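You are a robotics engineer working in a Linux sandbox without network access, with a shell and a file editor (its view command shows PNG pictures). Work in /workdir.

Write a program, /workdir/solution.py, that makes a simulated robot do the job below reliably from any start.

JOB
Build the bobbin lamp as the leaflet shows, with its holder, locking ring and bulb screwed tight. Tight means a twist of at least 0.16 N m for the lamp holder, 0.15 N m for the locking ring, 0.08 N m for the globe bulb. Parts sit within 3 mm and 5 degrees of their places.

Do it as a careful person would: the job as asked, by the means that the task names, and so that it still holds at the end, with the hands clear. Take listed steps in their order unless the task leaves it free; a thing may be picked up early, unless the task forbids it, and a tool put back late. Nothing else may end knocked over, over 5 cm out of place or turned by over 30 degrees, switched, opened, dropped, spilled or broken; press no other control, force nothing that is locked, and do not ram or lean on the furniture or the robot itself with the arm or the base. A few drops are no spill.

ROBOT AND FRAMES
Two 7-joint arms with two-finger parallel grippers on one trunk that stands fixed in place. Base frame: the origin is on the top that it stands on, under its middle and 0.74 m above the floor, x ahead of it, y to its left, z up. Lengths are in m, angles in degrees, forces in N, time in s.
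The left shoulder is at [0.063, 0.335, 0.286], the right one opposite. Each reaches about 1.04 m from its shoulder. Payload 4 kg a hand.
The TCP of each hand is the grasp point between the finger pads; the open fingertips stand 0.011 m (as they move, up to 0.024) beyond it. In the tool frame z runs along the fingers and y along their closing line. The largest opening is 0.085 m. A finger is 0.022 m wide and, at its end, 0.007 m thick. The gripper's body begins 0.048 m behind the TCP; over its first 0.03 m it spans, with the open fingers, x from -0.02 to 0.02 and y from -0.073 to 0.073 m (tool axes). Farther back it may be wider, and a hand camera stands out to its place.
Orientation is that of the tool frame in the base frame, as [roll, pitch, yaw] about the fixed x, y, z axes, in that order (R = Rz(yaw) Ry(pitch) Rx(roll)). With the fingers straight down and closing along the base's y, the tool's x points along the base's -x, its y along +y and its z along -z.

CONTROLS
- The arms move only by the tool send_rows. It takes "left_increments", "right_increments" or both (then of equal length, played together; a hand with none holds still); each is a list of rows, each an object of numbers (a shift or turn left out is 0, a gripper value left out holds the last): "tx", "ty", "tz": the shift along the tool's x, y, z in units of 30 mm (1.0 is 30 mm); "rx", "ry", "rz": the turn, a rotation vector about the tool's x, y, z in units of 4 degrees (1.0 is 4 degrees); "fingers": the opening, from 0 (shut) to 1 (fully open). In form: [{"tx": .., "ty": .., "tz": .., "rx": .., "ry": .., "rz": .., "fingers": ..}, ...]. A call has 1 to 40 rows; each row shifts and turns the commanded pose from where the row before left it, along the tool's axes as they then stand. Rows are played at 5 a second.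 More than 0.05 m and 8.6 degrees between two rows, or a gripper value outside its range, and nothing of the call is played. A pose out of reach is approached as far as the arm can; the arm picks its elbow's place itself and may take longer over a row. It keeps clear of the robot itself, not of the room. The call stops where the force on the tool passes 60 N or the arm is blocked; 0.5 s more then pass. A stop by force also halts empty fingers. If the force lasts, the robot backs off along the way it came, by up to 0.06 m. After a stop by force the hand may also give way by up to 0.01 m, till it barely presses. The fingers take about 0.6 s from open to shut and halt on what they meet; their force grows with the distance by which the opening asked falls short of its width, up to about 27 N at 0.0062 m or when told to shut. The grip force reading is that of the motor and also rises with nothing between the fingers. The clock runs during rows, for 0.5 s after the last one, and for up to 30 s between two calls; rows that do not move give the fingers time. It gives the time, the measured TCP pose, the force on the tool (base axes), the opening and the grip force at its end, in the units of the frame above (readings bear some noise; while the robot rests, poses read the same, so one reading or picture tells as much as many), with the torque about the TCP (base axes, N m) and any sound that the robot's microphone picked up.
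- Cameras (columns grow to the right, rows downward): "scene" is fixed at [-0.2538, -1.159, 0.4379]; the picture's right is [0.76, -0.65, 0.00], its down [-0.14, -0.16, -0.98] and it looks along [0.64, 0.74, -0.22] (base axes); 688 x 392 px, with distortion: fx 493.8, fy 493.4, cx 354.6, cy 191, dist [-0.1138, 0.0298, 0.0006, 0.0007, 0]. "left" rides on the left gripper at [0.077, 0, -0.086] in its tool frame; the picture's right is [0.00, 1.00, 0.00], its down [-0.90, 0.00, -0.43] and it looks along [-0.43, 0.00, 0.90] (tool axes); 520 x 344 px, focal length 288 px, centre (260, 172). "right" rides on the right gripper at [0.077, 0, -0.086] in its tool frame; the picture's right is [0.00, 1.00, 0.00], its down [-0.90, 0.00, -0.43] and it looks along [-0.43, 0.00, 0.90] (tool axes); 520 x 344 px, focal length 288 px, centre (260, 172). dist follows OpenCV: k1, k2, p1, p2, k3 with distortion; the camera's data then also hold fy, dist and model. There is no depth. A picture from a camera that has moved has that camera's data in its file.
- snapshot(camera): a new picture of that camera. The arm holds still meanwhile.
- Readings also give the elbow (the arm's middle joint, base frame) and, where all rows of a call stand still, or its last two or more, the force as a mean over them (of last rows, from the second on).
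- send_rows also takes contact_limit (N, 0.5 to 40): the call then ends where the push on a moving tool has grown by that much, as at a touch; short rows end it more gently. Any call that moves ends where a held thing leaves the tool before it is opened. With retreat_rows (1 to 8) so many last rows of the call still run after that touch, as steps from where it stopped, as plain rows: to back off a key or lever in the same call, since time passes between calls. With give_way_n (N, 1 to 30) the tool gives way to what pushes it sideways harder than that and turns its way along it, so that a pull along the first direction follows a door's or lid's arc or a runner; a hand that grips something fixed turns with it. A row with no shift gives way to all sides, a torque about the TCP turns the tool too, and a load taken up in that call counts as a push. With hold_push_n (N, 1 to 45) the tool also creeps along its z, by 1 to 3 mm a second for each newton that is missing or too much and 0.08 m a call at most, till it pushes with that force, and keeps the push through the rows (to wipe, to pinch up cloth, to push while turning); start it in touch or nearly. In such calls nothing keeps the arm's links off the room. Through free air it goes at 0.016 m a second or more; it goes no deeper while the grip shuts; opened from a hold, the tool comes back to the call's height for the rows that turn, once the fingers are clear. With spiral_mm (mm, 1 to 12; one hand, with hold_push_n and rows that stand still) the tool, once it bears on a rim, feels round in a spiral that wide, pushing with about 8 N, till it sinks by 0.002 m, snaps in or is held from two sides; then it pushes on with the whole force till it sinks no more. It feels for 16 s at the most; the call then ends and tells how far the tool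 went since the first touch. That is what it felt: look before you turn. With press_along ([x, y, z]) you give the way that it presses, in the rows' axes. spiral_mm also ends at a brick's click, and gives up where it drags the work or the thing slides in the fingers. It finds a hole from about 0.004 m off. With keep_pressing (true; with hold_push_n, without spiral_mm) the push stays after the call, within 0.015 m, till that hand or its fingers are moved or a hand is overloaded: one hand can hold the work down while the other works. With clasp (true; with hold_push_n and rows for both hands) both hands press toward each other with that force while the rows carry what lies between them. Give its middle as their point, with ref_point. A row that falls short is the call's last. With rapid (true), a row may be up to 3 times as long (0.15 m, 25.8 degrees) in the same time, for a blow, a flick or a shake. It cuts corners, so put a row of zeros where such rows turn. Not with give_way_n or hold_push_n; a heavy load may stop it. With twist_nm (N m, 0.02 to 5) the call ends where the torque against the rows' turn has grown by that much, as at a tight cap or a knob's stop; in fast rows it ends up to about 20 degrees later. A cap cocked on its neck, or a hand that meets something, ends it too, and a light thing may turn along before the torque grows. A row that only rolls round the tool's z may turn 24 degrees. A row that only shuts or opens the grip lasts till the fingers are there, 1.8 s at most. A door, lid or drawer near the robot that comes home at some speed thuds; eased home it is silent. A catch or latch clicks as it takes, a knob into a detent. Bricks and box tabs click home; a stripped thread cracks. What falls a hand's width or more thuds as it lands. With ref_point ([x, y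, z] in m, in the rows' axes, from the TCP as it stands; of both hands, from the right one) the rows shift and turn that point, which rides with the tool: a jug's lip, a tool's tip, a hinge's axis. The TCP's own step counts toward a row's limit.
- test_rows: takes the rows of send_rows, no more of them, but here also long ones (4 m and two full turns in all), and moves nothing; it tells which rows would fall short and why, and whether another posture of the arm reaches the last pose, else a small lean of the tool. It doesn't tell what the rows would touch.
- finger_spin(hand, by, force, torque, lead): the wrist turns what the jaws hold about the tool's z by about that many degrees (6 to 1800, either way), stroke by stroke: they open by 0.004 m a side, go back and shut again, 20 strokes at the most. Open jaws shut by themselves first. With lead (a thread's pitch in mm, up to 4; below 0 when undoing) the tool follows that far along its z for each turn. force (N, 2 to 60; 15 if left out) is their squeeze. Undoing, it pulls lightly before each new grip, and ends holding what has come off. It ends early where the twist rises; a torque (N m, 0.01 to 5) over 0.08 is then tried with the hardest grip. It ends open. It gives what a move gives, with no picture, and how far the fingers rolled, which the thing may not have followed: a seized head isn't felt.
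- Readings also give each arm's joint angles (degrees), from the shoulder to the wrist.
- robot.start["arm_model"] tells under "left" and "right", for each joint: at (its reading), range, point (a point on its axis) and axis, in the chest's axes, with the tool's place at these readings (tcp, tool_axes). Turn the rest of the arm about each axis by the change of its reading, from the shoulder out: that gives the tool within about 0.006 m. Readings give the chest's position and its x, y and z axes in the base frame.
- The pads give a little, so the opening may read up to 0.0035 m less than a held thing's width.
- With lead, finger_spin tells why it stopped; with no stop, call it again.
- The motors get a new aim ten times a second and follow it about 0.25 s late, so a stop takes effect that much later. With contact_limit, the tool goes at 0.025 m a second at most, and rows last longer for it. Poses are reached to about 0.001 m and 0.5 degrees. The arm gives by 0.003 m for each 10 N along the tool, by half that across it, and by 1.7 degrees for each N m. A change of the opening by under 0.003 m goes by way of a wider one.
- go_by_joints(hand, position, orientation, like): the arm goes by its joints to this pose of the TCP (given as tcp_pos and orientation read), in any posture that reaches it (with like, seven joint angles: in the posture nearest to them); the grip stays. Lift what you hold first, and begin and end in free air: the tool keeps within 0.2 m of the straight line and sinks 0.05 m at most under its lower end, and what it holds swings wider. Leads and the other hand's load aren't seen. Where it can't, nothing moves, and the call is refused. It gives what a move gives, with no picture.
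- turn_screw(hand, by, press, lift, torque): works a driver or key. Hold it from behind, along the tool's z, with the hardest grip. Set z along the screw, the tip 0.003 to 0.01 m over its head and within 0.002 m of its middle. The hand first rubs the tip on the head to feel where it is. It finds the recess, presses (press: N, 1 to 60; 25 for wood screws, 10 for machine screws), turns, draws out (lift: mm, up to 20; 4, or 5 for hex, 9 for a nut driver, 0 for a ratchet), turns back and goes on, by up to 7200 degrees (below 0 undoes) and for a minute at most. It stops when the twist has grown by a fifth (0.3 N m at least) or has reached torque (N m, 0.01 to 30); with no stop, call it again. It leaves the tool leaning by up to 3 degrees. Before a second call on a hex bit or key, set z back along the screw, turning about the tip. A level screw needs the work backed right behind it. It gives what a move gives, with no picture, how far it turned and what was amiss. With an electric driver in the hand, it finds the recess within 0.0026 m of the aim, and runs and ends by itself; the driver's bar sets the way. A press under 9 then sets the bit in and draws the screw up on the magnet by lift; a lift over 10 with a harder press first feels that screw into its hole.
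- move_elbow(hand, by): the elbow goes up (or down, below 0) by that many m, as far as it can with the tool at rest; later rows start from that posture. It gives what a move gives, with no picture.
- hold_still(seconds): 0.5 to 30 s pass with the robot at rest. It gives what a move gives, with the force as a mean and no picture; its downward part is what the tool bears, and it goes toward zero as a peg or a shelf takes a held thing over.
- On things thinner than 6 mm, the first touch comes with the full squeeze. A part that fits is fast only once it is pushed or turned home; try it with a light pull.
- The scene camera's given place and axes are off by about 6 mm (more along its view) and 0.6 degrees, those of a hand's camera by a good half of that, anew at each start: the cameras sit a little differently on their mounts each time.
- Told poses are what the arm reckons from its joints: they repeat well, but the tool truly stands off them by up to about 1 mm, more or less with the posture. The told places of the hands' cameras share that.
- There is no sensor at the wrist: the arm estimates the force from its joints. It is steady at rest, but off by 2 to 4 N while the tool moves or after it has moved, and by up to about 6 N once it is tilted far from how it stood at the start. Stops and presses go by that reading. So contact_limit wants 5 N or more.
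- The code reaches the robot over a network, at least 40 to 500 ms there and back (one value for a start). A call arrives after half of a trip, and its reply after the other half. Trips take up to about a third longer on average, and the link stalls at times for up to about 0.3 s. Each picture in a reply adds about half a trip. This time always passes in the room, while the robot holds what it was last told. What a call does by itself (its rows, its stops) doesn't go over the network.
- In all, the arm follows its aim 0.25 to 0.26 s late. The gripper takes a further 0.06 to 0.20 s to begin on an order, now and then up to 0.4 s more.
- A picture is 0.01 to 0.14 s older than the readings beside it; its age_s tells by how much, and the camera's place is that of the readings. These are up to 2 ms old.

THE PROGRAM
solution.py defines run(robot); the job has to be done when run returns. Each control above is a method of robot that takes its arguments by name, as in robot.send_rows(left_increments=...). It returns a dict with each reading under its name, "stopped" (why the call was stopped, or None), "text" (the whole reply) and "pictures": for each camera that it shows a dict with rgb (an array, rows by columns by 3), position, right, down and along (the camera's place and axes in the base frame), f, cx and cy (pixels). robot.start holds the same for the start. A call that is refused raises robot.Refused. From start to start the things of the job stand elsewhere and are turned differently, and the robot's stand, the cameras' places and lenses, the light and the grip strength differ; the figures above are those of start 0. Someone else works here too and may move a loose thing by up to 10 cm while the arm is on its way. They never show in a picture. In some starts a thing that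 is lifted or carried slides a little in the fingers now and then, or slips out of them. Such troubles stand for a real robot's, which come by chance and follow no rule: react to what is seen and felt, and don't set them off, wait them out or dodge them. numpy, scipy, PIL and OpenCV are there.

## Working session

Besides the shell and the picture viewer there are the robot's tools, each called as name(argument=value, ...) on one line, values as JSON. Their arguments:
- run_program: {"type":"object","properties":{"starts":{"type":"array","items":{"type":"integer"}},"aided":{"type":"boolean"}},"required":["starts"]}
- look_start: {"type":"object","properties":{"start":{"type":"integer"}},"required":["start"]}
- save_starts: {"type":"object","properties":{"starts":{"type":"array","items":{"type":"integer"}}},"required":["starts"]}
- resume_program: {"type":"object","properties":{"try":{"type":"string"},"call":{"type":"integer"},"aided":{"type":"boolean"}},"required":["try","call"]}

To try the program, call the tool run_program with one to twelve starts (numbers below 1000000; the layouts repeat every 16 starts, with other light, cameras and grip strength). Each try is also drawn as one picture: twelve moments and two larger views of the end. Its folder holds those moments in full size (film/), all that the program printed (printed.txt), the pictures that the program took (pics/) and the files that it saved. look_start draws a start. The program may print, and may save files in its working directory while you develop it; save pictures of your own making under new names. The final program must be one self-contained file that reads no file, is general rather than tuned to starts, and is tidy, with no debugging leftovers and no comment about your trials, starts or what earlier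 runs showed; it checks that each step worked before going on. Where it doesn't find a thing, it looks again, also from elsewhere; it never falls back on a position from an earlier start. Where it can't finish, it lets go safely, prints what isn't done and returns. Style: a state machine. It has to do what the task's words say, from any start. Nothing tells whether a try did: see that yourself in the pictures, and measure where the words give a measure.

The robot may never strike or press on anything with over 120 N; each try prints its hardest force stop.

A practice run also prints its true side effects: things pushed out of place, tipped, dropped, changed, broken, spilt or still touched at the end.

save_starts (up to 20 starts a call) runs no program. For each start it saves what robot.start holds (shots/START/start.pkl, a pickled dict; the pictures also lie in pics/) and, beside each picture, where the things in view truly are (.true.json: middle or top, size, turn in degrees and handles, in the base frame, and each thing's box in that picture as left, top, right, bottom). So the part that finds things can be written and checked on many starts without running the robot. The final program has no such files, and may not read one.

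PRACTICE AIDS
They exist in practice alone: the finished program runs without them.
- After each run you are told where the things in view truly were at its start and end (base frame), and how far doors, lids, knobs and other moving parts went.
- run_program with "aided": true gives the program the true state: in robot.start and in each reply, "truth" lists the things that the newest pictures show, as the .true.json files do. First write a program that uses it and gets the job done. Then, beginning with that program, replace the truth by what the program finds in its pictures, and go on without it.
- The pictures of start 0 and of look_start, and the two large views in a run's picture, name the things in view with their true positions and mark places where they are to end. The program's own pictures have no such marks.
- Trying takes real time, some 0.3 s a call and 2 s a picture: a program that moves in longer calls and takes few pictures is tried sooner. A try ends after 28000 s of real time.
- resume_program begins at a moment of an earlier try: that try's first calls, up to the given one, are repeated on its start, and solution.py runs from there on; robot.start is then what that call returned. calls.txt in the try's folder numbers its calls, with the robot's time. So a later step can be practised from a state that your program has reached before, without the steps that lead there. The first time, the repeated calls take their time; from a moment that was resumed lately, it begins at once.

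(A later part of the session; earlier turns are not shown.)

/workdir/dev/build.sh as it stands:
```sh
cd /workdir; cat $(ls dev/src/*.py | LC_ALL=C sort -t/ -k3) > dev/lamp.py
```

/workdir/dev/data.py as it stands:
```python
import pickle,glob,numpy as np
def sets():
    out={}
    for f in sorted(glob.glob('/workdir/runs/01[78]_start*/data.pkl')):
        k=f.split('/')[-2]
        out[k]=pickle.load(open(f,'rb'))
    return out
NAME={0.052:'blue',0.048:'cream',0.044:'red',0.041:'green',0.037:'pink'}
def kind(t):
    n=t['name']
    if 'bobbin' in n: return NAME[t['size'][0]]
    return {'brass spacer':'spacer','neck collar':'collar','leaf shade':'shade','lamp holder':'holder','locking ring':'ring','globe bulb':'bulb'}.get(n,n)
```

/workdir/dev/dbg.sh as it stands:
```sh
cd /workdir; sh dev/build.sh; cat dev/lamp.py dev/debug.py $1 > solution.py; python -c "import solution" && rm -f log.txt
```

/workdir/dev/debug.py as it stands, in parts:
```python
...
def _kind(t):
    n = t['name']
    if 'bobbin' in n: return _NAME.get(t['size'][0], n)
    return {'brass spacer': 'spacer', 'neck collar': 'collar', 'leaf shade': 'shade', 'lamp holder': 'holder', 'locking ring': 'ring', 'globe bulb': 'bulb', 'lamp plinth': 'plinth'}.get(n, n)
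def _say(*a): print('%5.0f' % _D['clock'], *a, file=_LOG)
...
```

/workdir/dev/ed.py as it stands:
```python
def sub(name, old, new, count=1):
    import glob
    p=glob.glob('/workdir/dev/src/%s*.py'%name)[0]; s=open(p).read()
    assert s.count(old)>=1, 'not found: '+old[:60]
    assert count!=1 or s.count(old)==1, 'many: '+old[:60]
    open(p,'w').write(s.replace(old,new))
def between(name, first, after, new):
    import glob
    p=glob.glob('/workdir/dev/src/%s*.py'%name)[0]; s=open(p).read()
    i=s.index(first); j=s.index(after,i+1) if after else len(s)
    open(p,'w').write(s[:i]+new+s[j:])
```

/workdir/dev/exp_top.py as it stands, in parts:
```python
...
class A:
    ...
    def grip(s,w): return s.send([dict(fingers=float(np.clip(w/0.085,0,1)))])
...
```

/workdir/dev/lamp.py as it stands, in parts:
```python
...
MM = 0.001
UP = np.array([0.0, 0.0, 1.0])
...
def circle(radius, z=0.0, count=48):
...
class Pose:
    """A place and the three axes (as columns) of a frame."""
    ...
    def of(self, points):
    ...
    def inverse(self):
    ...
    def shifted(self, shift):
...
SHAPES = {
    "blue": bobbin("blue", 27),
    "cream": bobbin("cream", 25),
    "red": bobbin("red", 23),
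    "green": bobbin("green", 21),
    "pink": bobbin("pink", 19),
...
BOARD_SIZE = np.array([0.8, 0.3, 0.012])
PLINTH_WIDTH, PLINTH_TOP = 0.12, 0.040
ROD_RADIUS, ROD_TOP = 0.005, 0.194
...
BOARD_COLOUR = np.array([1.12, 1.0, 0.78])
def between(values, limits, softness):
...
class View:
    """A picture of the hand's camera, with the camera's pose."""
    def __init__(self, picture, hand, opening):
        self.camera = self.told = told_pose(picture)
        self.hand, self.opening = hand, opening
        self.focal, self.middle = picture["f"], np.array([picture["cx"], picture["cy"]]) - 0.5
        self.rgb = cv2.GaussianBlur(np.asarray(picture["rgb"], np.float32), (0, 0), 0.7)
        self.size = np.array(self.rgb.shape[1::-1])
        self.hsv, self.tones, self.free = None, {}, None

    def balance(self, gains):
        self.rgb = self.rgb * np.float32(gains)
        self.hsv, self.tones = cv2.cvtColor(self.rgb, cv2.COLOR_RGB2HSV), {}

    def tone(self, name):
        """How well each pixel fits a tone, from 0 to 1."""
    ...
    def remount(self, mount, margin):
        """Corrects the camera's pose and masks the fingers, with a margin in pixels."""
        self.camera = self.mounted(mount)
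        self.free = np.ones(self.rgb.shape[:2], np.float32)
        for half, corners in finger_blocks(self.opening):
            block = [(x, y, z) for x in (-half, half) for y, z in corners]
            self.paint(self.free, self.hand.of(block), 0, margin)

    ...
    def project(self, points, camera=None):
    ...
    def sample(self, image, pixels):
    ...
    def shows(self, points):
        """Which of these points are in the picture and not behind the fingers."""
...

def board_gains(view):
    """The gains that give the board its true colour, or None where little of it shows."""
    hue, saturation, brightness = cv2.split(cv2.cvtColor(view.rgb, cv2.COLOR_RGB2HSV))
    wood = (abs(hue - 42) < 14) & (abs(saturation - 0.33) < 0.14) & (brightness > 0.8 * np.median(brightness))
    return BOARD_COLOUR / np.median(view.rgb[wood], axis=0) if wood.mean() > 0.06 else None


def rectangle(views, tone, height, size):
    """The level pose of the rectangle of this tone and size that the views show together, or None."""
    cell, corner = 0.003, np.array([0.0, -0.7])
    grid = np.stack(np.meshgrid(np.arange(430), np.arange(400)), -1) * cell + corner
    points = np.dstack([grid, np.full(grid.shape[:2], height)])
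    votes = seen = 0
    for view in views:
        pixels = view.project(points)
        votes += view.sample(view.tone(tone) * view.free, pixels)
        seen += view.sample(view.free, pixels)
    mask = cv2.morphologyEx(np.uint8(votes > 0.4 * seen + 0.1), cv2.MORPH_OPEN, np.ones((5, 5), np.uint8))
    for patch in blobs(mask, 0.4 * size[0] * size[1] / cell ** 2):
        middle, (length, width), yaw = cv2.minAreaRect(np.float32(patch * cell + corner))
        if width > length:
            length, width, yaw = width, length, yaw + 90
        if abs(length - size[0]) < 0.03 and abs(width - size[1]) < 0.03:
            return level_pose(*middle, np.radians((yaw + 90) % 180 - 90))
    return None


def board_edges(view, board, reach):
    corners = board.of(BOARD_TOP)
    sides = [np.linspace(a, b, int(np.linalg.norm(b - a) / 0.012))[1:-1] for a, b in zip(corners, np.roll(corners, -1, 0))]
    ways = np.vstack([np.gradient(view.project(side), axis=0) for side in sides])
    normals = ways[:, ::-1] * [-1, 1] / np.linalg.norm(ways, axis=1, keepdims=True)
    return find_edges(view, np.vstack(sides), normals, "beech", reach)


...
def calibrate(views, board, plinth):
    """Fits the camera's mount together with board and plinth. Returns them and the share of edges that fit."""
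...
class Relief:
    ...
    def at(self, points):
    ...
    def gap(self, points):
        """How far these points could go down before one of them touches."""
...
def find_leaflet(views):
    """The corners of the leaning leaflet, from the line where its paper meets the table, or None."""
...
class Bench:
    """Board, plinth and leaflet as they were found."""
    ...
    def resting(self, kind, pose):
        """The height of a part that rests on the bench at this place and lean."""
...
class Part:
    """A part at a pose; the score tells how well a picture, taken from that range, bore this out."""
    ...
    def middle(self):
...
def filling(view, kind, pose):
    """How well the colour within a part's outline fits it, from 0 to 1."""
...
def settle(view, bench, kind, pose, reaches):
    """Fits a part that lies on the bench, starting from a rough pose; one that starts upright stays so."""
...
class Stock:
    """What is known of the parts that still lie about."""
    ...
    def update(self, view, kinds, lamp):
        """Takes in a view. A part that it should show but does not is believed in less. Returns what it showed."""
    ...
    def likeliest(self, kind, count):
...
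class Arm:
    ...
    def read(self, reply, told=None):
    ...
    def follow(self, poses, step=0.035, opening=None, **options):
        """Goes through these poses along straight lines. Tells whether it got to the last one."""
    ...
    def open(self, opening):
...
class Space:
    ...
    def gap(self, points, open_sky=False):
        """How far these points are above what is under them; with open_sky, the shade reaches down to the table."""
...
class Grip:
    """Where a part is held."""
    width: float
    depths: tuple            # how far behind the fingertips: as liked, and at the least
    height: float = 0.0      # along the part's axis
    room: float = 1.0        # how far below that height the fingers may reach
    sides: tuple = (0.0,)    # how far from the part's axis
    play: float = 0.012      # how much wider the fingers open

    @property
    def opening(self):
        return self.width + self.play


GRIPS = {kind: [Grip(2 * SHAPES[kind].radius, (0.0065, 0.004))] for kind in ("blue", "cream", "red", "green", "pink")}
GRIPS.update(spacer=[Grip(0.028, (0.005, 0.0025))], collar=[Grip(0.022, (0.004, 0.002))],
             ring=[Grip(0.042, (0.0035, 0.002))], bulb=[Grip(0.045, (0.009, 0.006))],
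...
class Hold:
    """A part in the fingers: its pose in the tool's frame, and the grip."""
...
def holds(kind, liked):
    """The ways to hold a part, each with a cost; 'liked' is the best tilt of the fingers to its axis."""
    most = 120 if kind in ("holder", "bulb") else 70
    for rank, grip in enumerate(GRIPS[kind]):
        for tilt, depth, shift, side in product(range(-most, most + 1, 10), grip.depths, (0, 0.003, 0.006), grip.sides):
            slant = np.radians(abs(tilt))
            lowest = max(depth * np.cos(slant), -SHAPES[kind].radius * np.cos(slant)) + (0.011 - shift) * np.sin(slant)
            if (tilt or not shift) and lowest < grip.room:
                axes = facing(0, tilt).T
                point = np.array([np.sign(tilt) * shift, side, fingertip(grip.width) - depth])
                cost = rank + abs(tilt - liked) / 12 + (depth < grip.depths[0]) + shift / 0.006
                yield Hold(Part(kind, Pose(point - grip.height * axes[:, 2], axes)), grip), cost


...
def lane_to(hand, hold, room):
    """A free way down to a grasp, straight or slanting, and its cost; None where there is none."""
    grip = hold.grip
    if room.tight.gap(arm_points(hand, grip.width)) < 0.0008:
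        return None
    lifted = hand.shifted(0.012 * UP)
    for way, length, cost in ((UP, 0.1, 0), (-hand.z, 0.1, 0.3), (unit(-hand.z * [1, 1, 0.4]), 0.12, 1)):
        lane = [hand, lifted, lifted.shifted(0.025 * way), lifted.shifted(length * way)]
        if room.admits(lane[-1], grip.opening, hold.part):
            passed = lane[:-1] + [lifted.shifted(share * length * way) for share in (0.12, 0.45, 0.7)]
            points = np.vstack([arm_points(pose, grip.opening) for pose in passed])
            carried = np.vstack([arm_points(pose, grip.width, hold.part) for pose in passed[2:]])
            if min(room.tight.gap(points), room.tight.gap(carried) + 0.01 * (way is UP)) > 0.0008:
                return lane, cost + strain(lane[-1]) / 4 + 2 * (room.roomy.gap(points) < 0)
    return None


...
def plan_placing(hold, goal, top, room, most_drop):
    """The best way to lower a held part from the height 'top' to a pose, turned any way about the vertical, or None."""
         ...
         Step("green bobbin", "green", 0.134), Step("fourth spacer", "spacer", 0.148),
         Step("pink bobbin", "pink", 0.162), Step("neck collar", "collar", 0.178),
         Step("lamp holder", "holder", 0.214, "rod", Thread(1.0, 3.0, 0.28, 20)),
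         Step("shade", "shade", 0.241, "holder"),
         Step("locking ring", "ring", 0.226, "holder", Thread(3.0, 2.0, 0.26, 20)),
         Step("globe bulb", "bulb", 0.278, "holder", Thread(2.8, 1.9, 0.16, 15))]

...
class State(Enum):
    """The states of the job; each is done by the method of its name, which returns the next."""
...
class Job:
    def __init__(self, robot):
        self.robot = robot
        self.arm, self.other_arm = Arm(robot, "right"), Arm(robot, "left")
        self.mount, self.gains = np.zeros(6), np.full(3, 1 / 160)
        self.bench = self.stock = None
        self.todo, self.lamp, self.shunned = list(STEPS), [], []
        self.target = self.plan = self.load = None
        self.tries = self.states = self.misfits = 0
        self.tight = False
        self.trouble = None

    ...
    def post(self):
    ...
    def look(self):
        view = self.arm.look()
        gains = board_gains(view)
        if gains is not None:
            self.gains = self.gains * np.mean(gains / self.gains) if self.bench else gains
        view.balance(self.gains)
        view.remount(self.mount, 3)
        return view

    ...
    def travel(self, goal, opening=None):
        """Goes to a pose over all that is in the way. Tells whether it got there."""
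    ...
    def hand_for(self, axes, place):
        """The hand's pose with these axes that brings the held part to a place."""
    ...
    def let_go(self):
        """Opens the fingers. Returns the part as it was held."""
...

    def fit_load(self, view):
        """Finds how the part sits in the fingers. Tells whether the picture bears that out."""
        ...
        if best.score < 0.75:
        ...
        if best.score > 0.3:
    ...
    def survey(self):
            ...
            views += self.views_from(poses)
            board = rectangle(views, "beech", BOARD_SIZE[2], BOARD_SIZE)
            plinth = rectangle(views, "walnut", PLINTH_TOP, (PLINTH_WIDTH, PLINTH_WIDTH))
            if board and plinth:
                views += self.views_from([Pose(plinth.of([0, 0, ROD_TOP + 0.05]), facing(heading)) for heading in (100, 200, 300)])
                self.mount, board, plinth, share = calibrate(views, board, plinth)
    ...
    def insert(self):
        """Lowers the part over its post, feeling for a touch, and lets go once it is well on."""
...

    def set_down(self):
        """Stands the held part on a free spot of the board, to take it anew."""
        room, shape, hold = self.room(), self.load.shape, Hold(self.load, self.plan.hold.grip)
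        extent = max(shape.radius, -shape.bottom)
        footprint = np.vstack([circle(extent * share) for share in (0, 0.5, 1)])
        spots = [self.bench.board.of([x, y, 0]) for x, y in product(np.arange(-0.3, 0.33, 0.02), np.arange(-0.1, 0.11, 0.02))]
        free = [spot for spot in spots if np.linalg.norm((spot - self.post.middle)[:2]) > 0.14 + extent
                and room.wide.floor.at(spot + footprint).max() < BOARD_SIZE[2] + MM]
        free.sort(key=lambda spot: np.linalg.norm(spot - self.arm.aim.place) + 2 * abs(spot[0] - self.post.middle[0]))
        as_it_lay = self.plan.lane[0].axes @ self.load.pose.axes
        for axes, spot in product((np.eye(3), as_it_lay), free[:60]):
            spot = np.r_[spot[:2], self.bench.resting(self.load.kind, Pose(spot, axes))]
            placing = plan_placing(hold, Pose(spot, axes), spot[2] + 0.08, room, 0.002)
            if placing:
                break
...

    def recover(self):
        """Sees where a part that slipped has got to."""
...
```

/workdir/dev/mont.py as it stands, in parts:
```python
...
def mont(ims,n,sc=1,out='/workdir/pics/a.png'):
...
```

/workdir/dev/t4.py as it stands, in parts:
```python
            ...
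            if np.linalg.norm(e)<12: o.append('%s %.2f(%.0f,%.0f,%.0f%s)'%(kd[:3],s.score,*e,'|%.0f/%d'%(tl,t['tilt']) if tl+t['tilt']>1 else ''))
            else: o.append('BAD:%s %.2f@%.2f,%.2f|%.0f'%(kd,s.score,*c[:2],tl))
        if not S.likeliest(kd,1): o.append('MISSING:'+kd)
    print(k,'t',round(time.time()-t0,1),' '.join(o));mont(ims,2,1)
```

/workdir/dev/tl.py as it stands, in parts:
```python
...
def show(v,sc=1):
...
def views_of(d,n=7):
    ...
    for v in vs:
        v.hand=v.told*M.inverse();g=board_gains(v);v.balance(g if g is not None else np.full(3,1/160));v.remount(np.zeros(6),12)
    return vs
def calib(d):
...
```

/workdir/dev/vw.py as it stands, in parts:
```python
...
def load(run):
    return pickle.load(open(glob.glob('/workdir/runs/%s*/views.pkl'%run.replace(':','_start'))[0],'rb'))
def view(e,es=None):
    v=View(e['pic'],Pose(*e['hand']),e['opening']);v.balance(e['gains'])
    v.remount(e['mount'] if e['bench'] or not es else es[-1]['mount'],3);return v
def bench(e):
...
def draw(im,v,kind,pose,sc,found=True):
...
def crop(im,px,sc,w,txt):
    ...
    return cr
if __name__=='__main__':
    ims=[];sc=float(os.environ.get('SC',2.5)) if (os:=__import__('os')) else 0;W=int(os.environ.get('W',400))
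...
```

```bash
cd /workdir && cp dev/lamp.py dev/lamp_026.py && python - <<'E'
import sys; sys.path.insert(0,'dev')
from ed import *
sub('c_view','''        self.rgb = cv2.GaussianBlur(np.asarray(picture["rgb"], np.float32), (0, 0), 0.7)
        self.size = np.array(self.rgb.shape[1::-1])
        self.hsv, self.tones, self.free = None, {}, None

    def balance(self, gains):
        self.rgb = self.rgb * np.float32(gains)
        self.hsv, self.tones = cv2.cvtColor(self.rgb, cv2.COLOR_RGB2HSV), {}
''','''        self.raw = cv2.GaussianBlur(np.asarray(picture["rgb"], np.float32), (0, 0), 0.7)
        self.size = np.array(self.raw.shape[1::-1])
        self.rgb, self.hsv, self.tones, self.free = None, None, {}, None

    def balance(self, gains):
        """Takes out the colour cast with these gains and sets the exposure by the board. Returns the gains as used."""
        rgb = self.raw * np.float32(gains)
        hue, saturation, brightness = cv2.split(cv2.cvtColor(rgb, cv2.COLOR_RGB2HSV))
        wood = (abs(hue - 39) < 14) & (abs(saturation - 0.3) < 0.13) & (brightness > 0.8 * np.median(brightness))
        exposure = np.mean(BOARD_COLOUR / np.median(rgb[wood], axis=0)) if wood.mean() > 0.06 else 1.0
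        self.rgb = rgb * np.float32(exposure)
        self.hsv, self.tones = cv2.cvtColor(self.rgb, cv2.COLOR_RGB2HSV), {}
        return gains * exposure
''')
sub('c_view','np.ones(self.rgb.shape[:2], np.float32)','np.ones(self.raw.shape[:2], np.float32)')
between('d_bench','def board_gains','def rectangle','''def main_colours(views):
    """The colours of the largest surfaces in these views."""
    pixels = np.vstack([view.raw[::4, ::4].reshape(-1, 3) for view in views]) + 1
    pixels = pixels[pixels[:, 1] > 0.6 * np.median(pixels[:, 1])]
    for _ in range(6):
        tints = np.log(pixels[:, ::2] / pixels[:, 1:2])
        cells, counts = np.unique(np.round(tints / 0.03), axis=0, return_counts=True)
        alike = np.linalg.norm(tints - 0.03 * cells[counts.argmax()], axis=1) < 0.08
        yield np.median(pixels[alike], axis=0)
        pixels = pixels[~alike]
        if len(pixels) < 100:
            return


''')
sub('d_bench','def board_edges','''def find_board(views):
    """Tries which colour is the board's. Returns the board's pose and the gains that make its colour true, or Nones."""
    for colour in main_colours(views):
        for view in views:
            view.balance(BOARD_COLOUR / colour)
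        board = rectangle(views, "beech", BOARD_SIZE[2], BOARD_SIZE)
        if board:
            return board, BOARD_COLOUR / colour
    return None, None


def board_edges''')
sub('i_job','''        gains = board_gains(view)
        if gains is not None:
            self.gains = self.gains * np.mean(gains / self.gains) if self.bench else gains
        view.balance(self.gains)
''','''        if self.gains is not None:
            self.gains = view.balance(self.gains)
''')
sub('i_job','''        self.mount, self.gains = np.zeros(6), np.full(3, 1 / 160)
        self.bench = self.stock = None''','''        self.mount = np.zeros(6)
        self.gains = self.bench = self.stock = None''')
sub('i_job','''            board = rectangle(views, "beech", BOARD_SIZE[2], BOARD_SIZE)
            plinth = rectangle(views, "walnut", PLINTH_TOP, (PLINTH_WIDTH, PLINTH_WIDTH))
            if board and plinth:
''','''            board, self.gains = find_board(views)
            plinth = board and rectangle(views, "walnut", PLINTH_TOP, (PLINTH_WIDTH, PLINTH_WIDTH))
            if plinth:
''')
# last resorts
sub('h_plan','spacer=[Grip(0.028, (0.005, 0.0025))]','spacer=[Grip(0.028, (0.005, 0.0025, 0.0005))]')
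sub('h_plan','(depth < grip.depths[0])','grip.depths.index(depth) ** 2')
sub('h_plan','# how far behind the fingertips: as liked, and at the least','# how far behind the fingertips, the best first')
sub('h_plan','''    lifted = hand.shifted(0.012 * UP)
''','''    lifted = hand.shifted(0.012 * UP)
    sunk = max(0.01, -room.tight.gap((hand * hold.part.pose).of(hold.part.shape.skin)) - 0.02)
''')
sub('h_plan','+ 0.01 * (way is UP))','+ sunk * (way is UP))')
between('i_job','    def set_down','    def recover','''    def set_down(self):
        """Stands the held part on a free spot of the board, or else where it was, to take it anew."""
        lane = self.lane_to_free_spot()
        if not lane:
            self.shunned.append(self.plan.lane[0])
            lane = self.plan.lane[::-1]
        if not self.travel(lane[0]):
            return State.SET_DOWN
        self.arm.follow(lane[1:], step=0.004, contact_limit=6)
        self.target = self.let_go()
        self.arm.follow(lane[-2::-1], step=0.02)
        return State.SEARCH

''')
sub('i_job','''    def fit_load(self, view):''','''    def lane_to_free_spot(self):
        """The hand's poses that lower the held part onto a free spot of the board, or None."""
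        room, shape, hold = self.room(), self.load.shape, Hold(self.load, self.plan.hold.grip)
        extent = max(shape.radius, -shape.bottom)
        footprint = np.vstack([circle(extent * share) for share in (0, 0.5, 1)])
        spots = [self.bench.board.of([x / 50, y / 50, 0]) for x, y in product(range(-15, 17), range(-5, 6))]
        free = [spot for spot in spots if np.linalg.norm((spot - self.post.middle)[:2]) > 0.14 + extent
                and room.wide.floor.at(spot + footprint).max() < BOARD_SIZE[2] + MM]
        free.sort(key=lambda spot: np.linalg.norm(spot - self.arm.aim.place) + 2 * abs(spot[0] - self.post.middle[0]))
        as_it_lay = self.plan.lane[0].axes @ self.load.pose.axes
        for drop, axes, spot in product((0.002, 0.008), (np.eye(3), as_it_lay), free[:60]):
            spot = np.r_[spot[:2], self.bench.resting(self.load.kind, Pose(spot, axes))]
            placing = plan_placing(hold, Pose(spot, axes), spot[2] + 0.08, room, drop)
            if placing:
                return [self.hand_for(placing.axes, spot + height * UP) for height in (0.08, 0.03, -0.002)]
        return None

    def fit_load(self, view):''')
E
sh dev/build.sh; grep -n "board_gains" dev/*.py | grep -v lamp_0 | cut -c1-120; python dev/t24.py
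```

```text
dev/tl.py:19:        v.hand=v.told*M.inverse();g=board_gains(v);v.balance(g if g is not None else np.full(3,1/160));v.re
spacer [ 0.244  -0.3008  0.016 ] [0. 0. 1.] [[0.381  0.0931 0.    ]
 [0.3622 0.2268 0.265 ]
 [0.7993 0.1519 0.    ]
 [0.7805 0.2856 0.265 ]]
Counter({'strain': 3153, 'gap': 815, 'ok': 21, 'lane': 7}) [np.float64(1.8), np.float64(1.8), np.float64(1.8), np.float64(1.8), np.float64(1.8), np.float64(1.8), np.float64(1.8), np.float64(1.8)] own gap 1.7377459700200493e-06
(array([ 0.2465, -0.3004,  0.0405]), array([-0.3368, -0.0594, -0.9397]), array([0.006 , 0.    , 0.0239])) 0.6586625576019287
bulb [0.5654 0.036  0.0215] [-0.5869 -0.7971  0.1424] [[0.4182 0.0705 0.    ]
 [0.4229 0.2054 0.265 ]
 [0.8414 0.0558 0.    ]
 [0.8461 0.1907 0.265 ]]
Counter({'strain': 1024, 'gap': 608}) [np.float64(-5.0), np.float64(-4.4), np.float64(-4.2), np.float64(-3.5), np.float64(-3.5), np.float64(-1.9), np.float64(-0.9), np.float64(-0.9)] own gap -0.040826443880130805
None 0.3664979934692383
```

```bash
cd /workdir && python - <<'E'
import sys; sys.path.insert(0,'dev')
from ed import *
sub('h_plan','''    sunk = max(0.01, -room.tight.gap((hand * hold.part.pose).of(hold.part.shape.skin)) - 0.02)
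''','')
sub('h_plan','+ sunk * (way is UP))','+ 0.01 * (way is UP))')
p='dev/tl.py';s=open(p).read()
s=s.replace('''v.hand=v.told*M.inverse();g=board_gains(v);v.balance(g if g is not None else np.full(3,1/160));v.remount(np.zeros(6),12)
''','''v.hand=v.told*M.inverse();v.remount(np.zeros(6),12)
    b,g=find_board(vs[:4])
    for v in vs: v.balance(g)
''');open(p,'w').write(s)
p='dev/vw.py';s=open(p).read()
s=s.replace("v.balance(e['gains'])","v.balance(e['gains'] if e['gains'] is not None else next(x['gains'] for x in es if x['gains'] is not None))");open(p,'w').write(s)
E
sh dev/build.sh; cat > dev/t25.py <<'E'
# survey replay with optional camera distortions; compares stock with truth
from vw import *
import glob,time,os
KINDS=[k for k in SHAPES if k!='rod']
NAME={0.052:'blue',0.048:'cream',0.044:'red',0.041:'green',0.037:'pink'}
def kind_of(t):
    n=t['name']
    if 'bobbin' in n: return NAME.get(t['size'][0],n)
    return {'brass spacer':'spacer','neck collar':'collar','leaf shade':'shade','lamp holder':'holder','locking ring':'ring','globe bulb':'bulb','lamp plinth':'plinth'}.get(n,n)
def spoil(pic,fx):
    im=np.float32(pic['rgb'])
    if fx.get('blur'): im=cv2.GaussianBlur(im,(0,0),fx['blur'])
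    im=im*np.float32(fx.get('gain',1))
    if fx.get('noise'): im=im+np.random.default_rng(0).normal(0,fx['noise'],im.shape)
    return dict(pic,rgb=np.uint8(np.clip(im,0,255)))
def survey(es,fx={}):
    vs=[View(spoil(e['pic'],fx),Pose(*e['hand']),e['opening']) for e in es if e['state']=='survey'][:7]
    for v in vs: v.remount(np.zeros(6),12)
    b,g=find_board(vs[:4])
    if not b: return None
    p=rectangle(vs[:4],'walnut',.04,(.12,.12))
    if not p: return None
    for v in vs[4:]: g=v.balance(g)
    m,b,p,sh=calibrate(vs,b,p)
    for v in vs: v.remount(m,3)
    return vs,m,Bench(b,p,find_leaflet(vs)),sh,g
def report(es,fx={}):
    r=survey(es,fx)
    if not r: return 'NOT FOUND'
    vs,m,B,sh,g=r;S=Stock(B);lamp=[Part('rod',Pose(B.plinth.of([0,0,ROD_TOP])))]
    for v in vs: S.update(v,KINDS,lamp)
    T=[t for e in es[:7] for t in e['truth'] or []];o=[];low=1
    for kd in KINDS:
        n=4 if kd=='spacer' else 1;ps=S.likeliest(kd,n)
        if len(ps)<n: o.append('MISSING:'+kd)
        for s in ps:
            c=s.pose.of([0,0,-0.015 if kd=='bulb' else 0])
            d=min([np.linalg.norm(c-t['centre']) for t in T if kind_of(t)==kd],default=0)
            if d>.012: o.append('BAD:%s %.2f'%(kd,s.score))
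            elif s.score<.42: o.append('%s %.2f'%(kd,s.score))
    return 'share %.2f plinth %s leaf %s r/g %.2f b/g %.2f %s'%(sh,((B.plinth.place[:2]-[.58,-.151])*1e3).round(1),B.leaflet is not None and B.leaflet[::2,:2].mean(0).round(3),1.12*g[1]/g[0],.78*g[1]/g[2],' '.join(o))
if __name__=='__main__':
    fx=eval(os.environ.get('FX','{}'))
    for a in sys.argv[1:]:
        for f in sorted(glob.glob('/workdir/runs/%s*/views.pkl'%a.replace(':','_start'))):
            print(f.split('/')[-2],report(pickle.load(open(f,'rb')),fx),flush=True)
E
(python dev/t25.py 026 > /tmp/a.txt &  python dev/t25.py 025 > /tmp/b.txt; wait); cat /tmp/a.txt /tmp/b.txt
```

```text
026_start48 share 0.90 plinth [1.  0.8] leaf [0.605 0.09 ] r/g 1.15 b/g 0.73 
026_start49 share 0.93 plinth [0.7 0.1] leaf [0.59  0.122] r/g 1.09 b/g 0.76 
026_start50 share 0.92 plinth [-0.2  0.2] leaf [0.516 0.103] r/g 1.11 b/g 0.75 BAD:cream 0.48
026_start51 share 0.91 plinth [-0.5  0.1] leaf [0.634 0.048] r/g 1.13 b/g 0.76 
026_start52 share 0.95 plinth [1. 1.] leaf [0.55 0.07] r/g 1.30 b/g 0.70 
026_start53 share 0.94 plinth [-0.   0.5] leaf [0.579 0.063] r/g 1.15 b/g 0.76 
026_start54 share 0.93 plinth [-0.3 -1.1] leaf [0.654 0.054] r/g 1.09 b/g 0.78 
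026_start55 share 0.92 plinth [-1.2  0.1] leaf [0.63  0.063] r/g 1.14 b/g 0.75 
025_start20 share 0.93 plinth [ 1.  -1.2] leaf [0.554 0.068] r/g 1.10 b/g 0.76 
025_start25 share 0.94 plinth [-0.8  0.9] leaf [0.586 0.082] r/g 1.13 b/g 0.72 
025_start26 share 0.91 plinth [-0.5  0.1] leaf [0.706 0.068] r/g 1.13 b/g 0.74 
025_start28 share 0.90 plinth [-0.1  0.4] leaf [0.568 0.051] r/g 1.12 b/g 0.76 
025_start30 share 0.92 plinth [-0.8  1.2] leaf [0.678 0.075] r/g 1.13 b/g 0.73 
025_start31 share 0.93 plinth [0.2 0.3] leaf [0.511 0.082] r/g 1.14 b/g 0.73 
025_start38 share 0.93 plinth [0.4 0.6] leaf [0.654 0.056] r/g 1.15 b/g 0.74 
025_start44 share 0.93 plinth [ 1.  -0.1] leaf [0.568 0.05 ] r/g 1.11 b/g 0.74 
025_start45 share 0.92 plinth [-0.1 -0.6] leaf [0.651 0.1  ] r/g 1.09 b/g 0.75 
025_start46 share 0.93 plinth [-0.5  0.3] leaf [0.68  0.074] r/g 1.14 b/g 0.77 
025_start47 share 0.92 plinth [0.2 0.1] leaf [0.516 0.08 ] r/g 1.09 b/g 0.76 
025_start5 share 0.93 plinth [ 0.5 -0.7] leaf [0.58  0.064] r/g 1.03 b/g 0.78 MISSING:cream
```

```bash
cd /workdir && grep -h "mount" runs/026_start50/log.txt runs/025_start5/log.txt | cut -c1-330; cat > dev/t26.py <<'E'
from t25 import *
ims=[];kd=sys.argv[1]
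for run in sys.argv[2:]:
    es=load(run);vs,m,B,sh,g=survey(es,eval(os.environ.get('FX','{}')));S=Stock(B);lamp=[Part('rod',Pose(B.plinth.of([0,0,ROD_TOP])))]
    T=[t for e in es[:7] for t in e['truth'] or [] if kind_of(t)==kd];c=np.array(T[0]['centre'])
    for i,v in enumerate(vs):
        fresh=[p for p in S.update(v,KINDS,lamp) if p.kind==kd]
        print(run,i,[(p.pose.place.round(3),round(p.score,2)) for p in fresh],'| all',[(p.pose.place.round(3),round(p.score,2)) for p in S.likeliest(kd,5)],c)
        if v.shows([c])[0]:
            P=settle(v,B,kd,Pose(c+(UP*.015 if kd=='bulb' else 0)),(4,3,2));im=show(v,4);t=draw(im,v,kd,P.pose,4)
            px=v.project(c);hsv=v.sample(v.hsv,v.project(P.pose.of(circle(P.shape.radius*.6,P.shape.top))))
            ims.append(crop(im,px,4,260,'%s %d s%.2f f%.2f\n%s\ns%.2f v%.2f'%(run,i,P.score,filling(v,kd,P.pose),t,*np.median(hsv,0)[1:])))
            ims.append(crop(cv2.cvtColor(cv2.resize(np.uint8(255*v.tone(SHAPES[kd].tones[0])),None,fx=4,fy=4),cv2.COLOR_GRAY2BGR),px,4,260,''))
mont(ims,6,1)
E
python dev/t26.py cream 026:50 025:5
```

```text
   30    mount (0.3,2.9,0.9,6.1,3.0,-1.4) plinth (579.8,-150.8,0.0) hol:0.89 gre:0.86 spa:0.81 spa:0.79 spa:0.79 spa:0.77 blu:0.74 sha:0.74 red:0.70 bul:0.67 rin:0.62 pin:0.58 col:0.57 cre:0.48
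   30    mount (1.2,0.9,3.3,3.8,-0.7,-0.2) plinth (580.5,-151.7,0.0) rin:0.86 spa:0.83 spa:0.79 spa:0.78 bul:0.76 hol:0.76 gre:0.74 spa:0.73 blu:0.73 red:0.70 pin:0.65 sha:0.59 col:0.58 hol:0.53
026:50 0 [(array([ 0.266, -0.362,  0.01 ]), np.float64(0.56))] | all [(array([ 0.266, -0.362,  0.01 ]), np.float64(0.56))] [ 0.267 -0.361  0.01 ]
026:50 1 [] | all [(array([ 0.266, -0.362,  0.01 ]), np.float64(0.56))] [ 0.267 -0.361  0.01 ]
026:50 2 [] | all [(array([ 0.266, -0.362,  0.01 ]), np.float64(0.56))] [ 0.267 -0.361  0.01 ]
026:50 3 [(array([ 0.265, -0.361,  0.01 ]), np.float64(0.56))] | all [(array([ 0.265, -0.361,  0.01 ]), np.float64(0.56))] [ 0.267 -0.361  0.01 ]
026:50 4 [] | all [(array([ 0.265, -0.361,  0.01 ]), np.float64(0.56))] [ 0.267 -0.361  0.01 ]
026:50 5 [(array([ 0.254, -0.371,  0.01 ]), np.float64(0.48))] | all [(array([ 0.254, -0.371,  0.01 ]), np.float64(0.48))] [ 0.267 -0.361  0.01 ]
026:50 6 [] | all [(array([ 0.254, -0.371,  0.01 ]), np.float64(0.48))] [ 0.267 -0.361  0.01 ]
025:5 0 [(array([ 0.248, -0.214,  0.022]), np.float64(0.57))] | all [(array([ 0.248, -0.214,  0.022]), np.float64(0.57))] [ 0.249 -0.212  0.022]
025:5 1 [(array([ 0.248, -0.214,  0.022]), np.float64(0.57))] | all [(array([ 0.248, -0.214,  0.022]), np.float64(0.57))] [ 0.249 -0.212  0.022]
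025:5 2 [] | all [(array([ 0.248, -0.214,  0.022]), np.float64(0.57))] [ 0.249 -0.212  0.022]
025:5 3 [] | all [(array([ 0.248, -0.214,  0.022]), np.float64(0.57))] [ 0.249 -0.212  0.022]
025:5 4 [] | all [(array([ 0.248, -0.214,  0.022]), np.float64(0.57))] [ 0.249 -0.212  0.022]
025:5 5 [] | all [] [ 0.249 -0.212  0.022]
025:5 6 [] | all [] [ 0.249 -0.212  0.022]
```

View /workdir/pics/a.png

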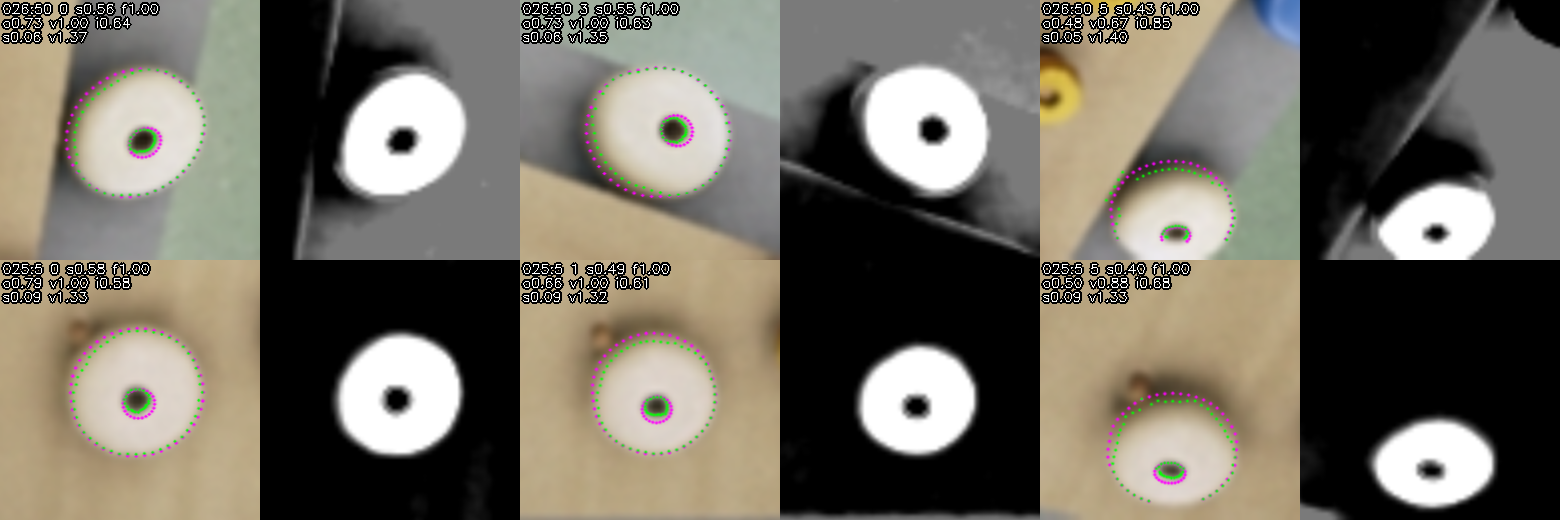

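```bash
cd /workdir && f(){ echo "== $1"; FX="$1" python dev/t25.py 026:48 026:51 026:52 026:54 025:25 025:5 | cut -d' ' -f1,3,4,5,6,7,12- | cut -c1-190; }; (f "dict(gain=(.8,1,1.15))"; f "dict(gain=(1.15,1,.85))"; f "dict(gain=1.35)") > /tmp/a.txt & (f "dict(gain=.55,noise=4)"; f "dict(blur=1.2)"; f "dict(gain=(1,1.12,1),noise=7)") > /tmp/b.txt; wait; cat /tmp/a.txt /tmp/b.txt
```

```text
== dict(gain=(.8,1,1.15))
026_start48 0.90 plinth [1.  0.8] r/g 0.92 b/g 0.84 
026_start51 0.91 plinth [-0.5  0.1] 0.90 b/g 0.87 
026_start52 0.95 plinth [0.9 1. ] 1.04 b/g 0.80 
026_start54 0.93 plinth [-0.3 -1.1] leaf b/g 0.89 
025_start25 0.94 plinth [-0.8  0.9] 0.90 b/g 0.83 
025_start5 0.93 plinth [ 0.5 -0.7] r/g 0.82 b/g 0.90 MISSING:cream
== dict(gain=(1.15,1,.85))
026_start48 0.90 plinth [1.  0.8] r/g 1.32 b/g 0.62 
026_start51 0.91 plinth [-0.5  0.1] 1.29 b/g 0.64 
026_start52 0.95 plinth [1. 1.] leaf b/g 0.59 
026_start54 0.91 plinth [-0.3 -1.1] leaf b/g 0.65 
025_start25 0.94 plinth [-0.8  0.9] 1.29 b/g 0.62 
025_start5 0.93 plinth [ 0.5 -0.7] 1.18 b/g 0.66 
== dict(gain=1.35)
026_start48 0.90 plinth [1.  0.8] r/g 1.15 b/g 0.73 
026_start51 0.91 plinth [-0.5  0.1] 1.13 b/g 0.76 
026_start52 FOUND
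026_start54 0.92 plinth [-0.3 -1.2] leaf 0.82 MISSING:pink BAD:spacer 0.36 MISSING:holder MISSING:bulb
025_start25 0.94 plinth [-0.8  0.9] 1.13 b/g 0.72 
025_start5 0.93 plinth [ 0.5 -0.7] 1.03 b/g 0.78 MISSING:cream
== dict(gain=.55,noise=4)
026_start48 0.87 plinth [1.  0.8] r/g 1.15 b/g 0.73 
026_start51 0.90 plinth [-0.4  0.1] 1.13 b/g 0.76 
026_start52 0.93 plinth [1. 1.] leaf 1.30 b/g 0.70 
026_start54 0.92 plinth [-0.3 -1.1] leaf b/g 0.78 
025_start25 0.93 plinth [-0.8  1. r/g 1.12 b/g 0.73 
025_start5 0.92 plinth [ 0.5 -0.7] r/g 1.03 b/g 0.78 
== dict(blur=1.2)
026_start48 0.88 plinth [0.9 0.9] leaf 1.15 b/g 0.73 
026_start51 0.87 plinth [-0.5  0.2] 1.13 b/g 0.76 collar 0.41
026_start52 0.92 plinth [1. 1.] leaf b/g 0.70 collar 0.37
026_start54 0.91 plinth [-0.4 -1. ] 1.09 b/g 0.77 
025_start25 0.90 plinth [-0.8  1. r/g 1.13 b/g 0.72 
025_start5 0.89 plinth [ 0.5 -0.6] 1.03 b/g 0.78 MISSING:cream
== dict(gain=(1,1.12,1),noise=7)
026_start48 0.88 plinth [1.  0.8] r/g 1.03 b/g 0.65 
026_start51 0.89 plinth [-0.4  0.1] 1.01 b/g 0.68 
026_start52 0.93 plinth [1. 1.] leaf 1.16 b/g 0.62 
026_start54 0.93 plinth [-0.3 -1.1] leaf b/g 0.69 
025_start25 0.93 plinth [-0.8  1. r/g 1.00 b/g 0.65 
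025_start5 0.92 plinth [ 0.5 -0.7] 0.92 b/g 0.70 
```

```bash
cd /workdir && sh dev/dbg.sh
```

```text
(no output)
```

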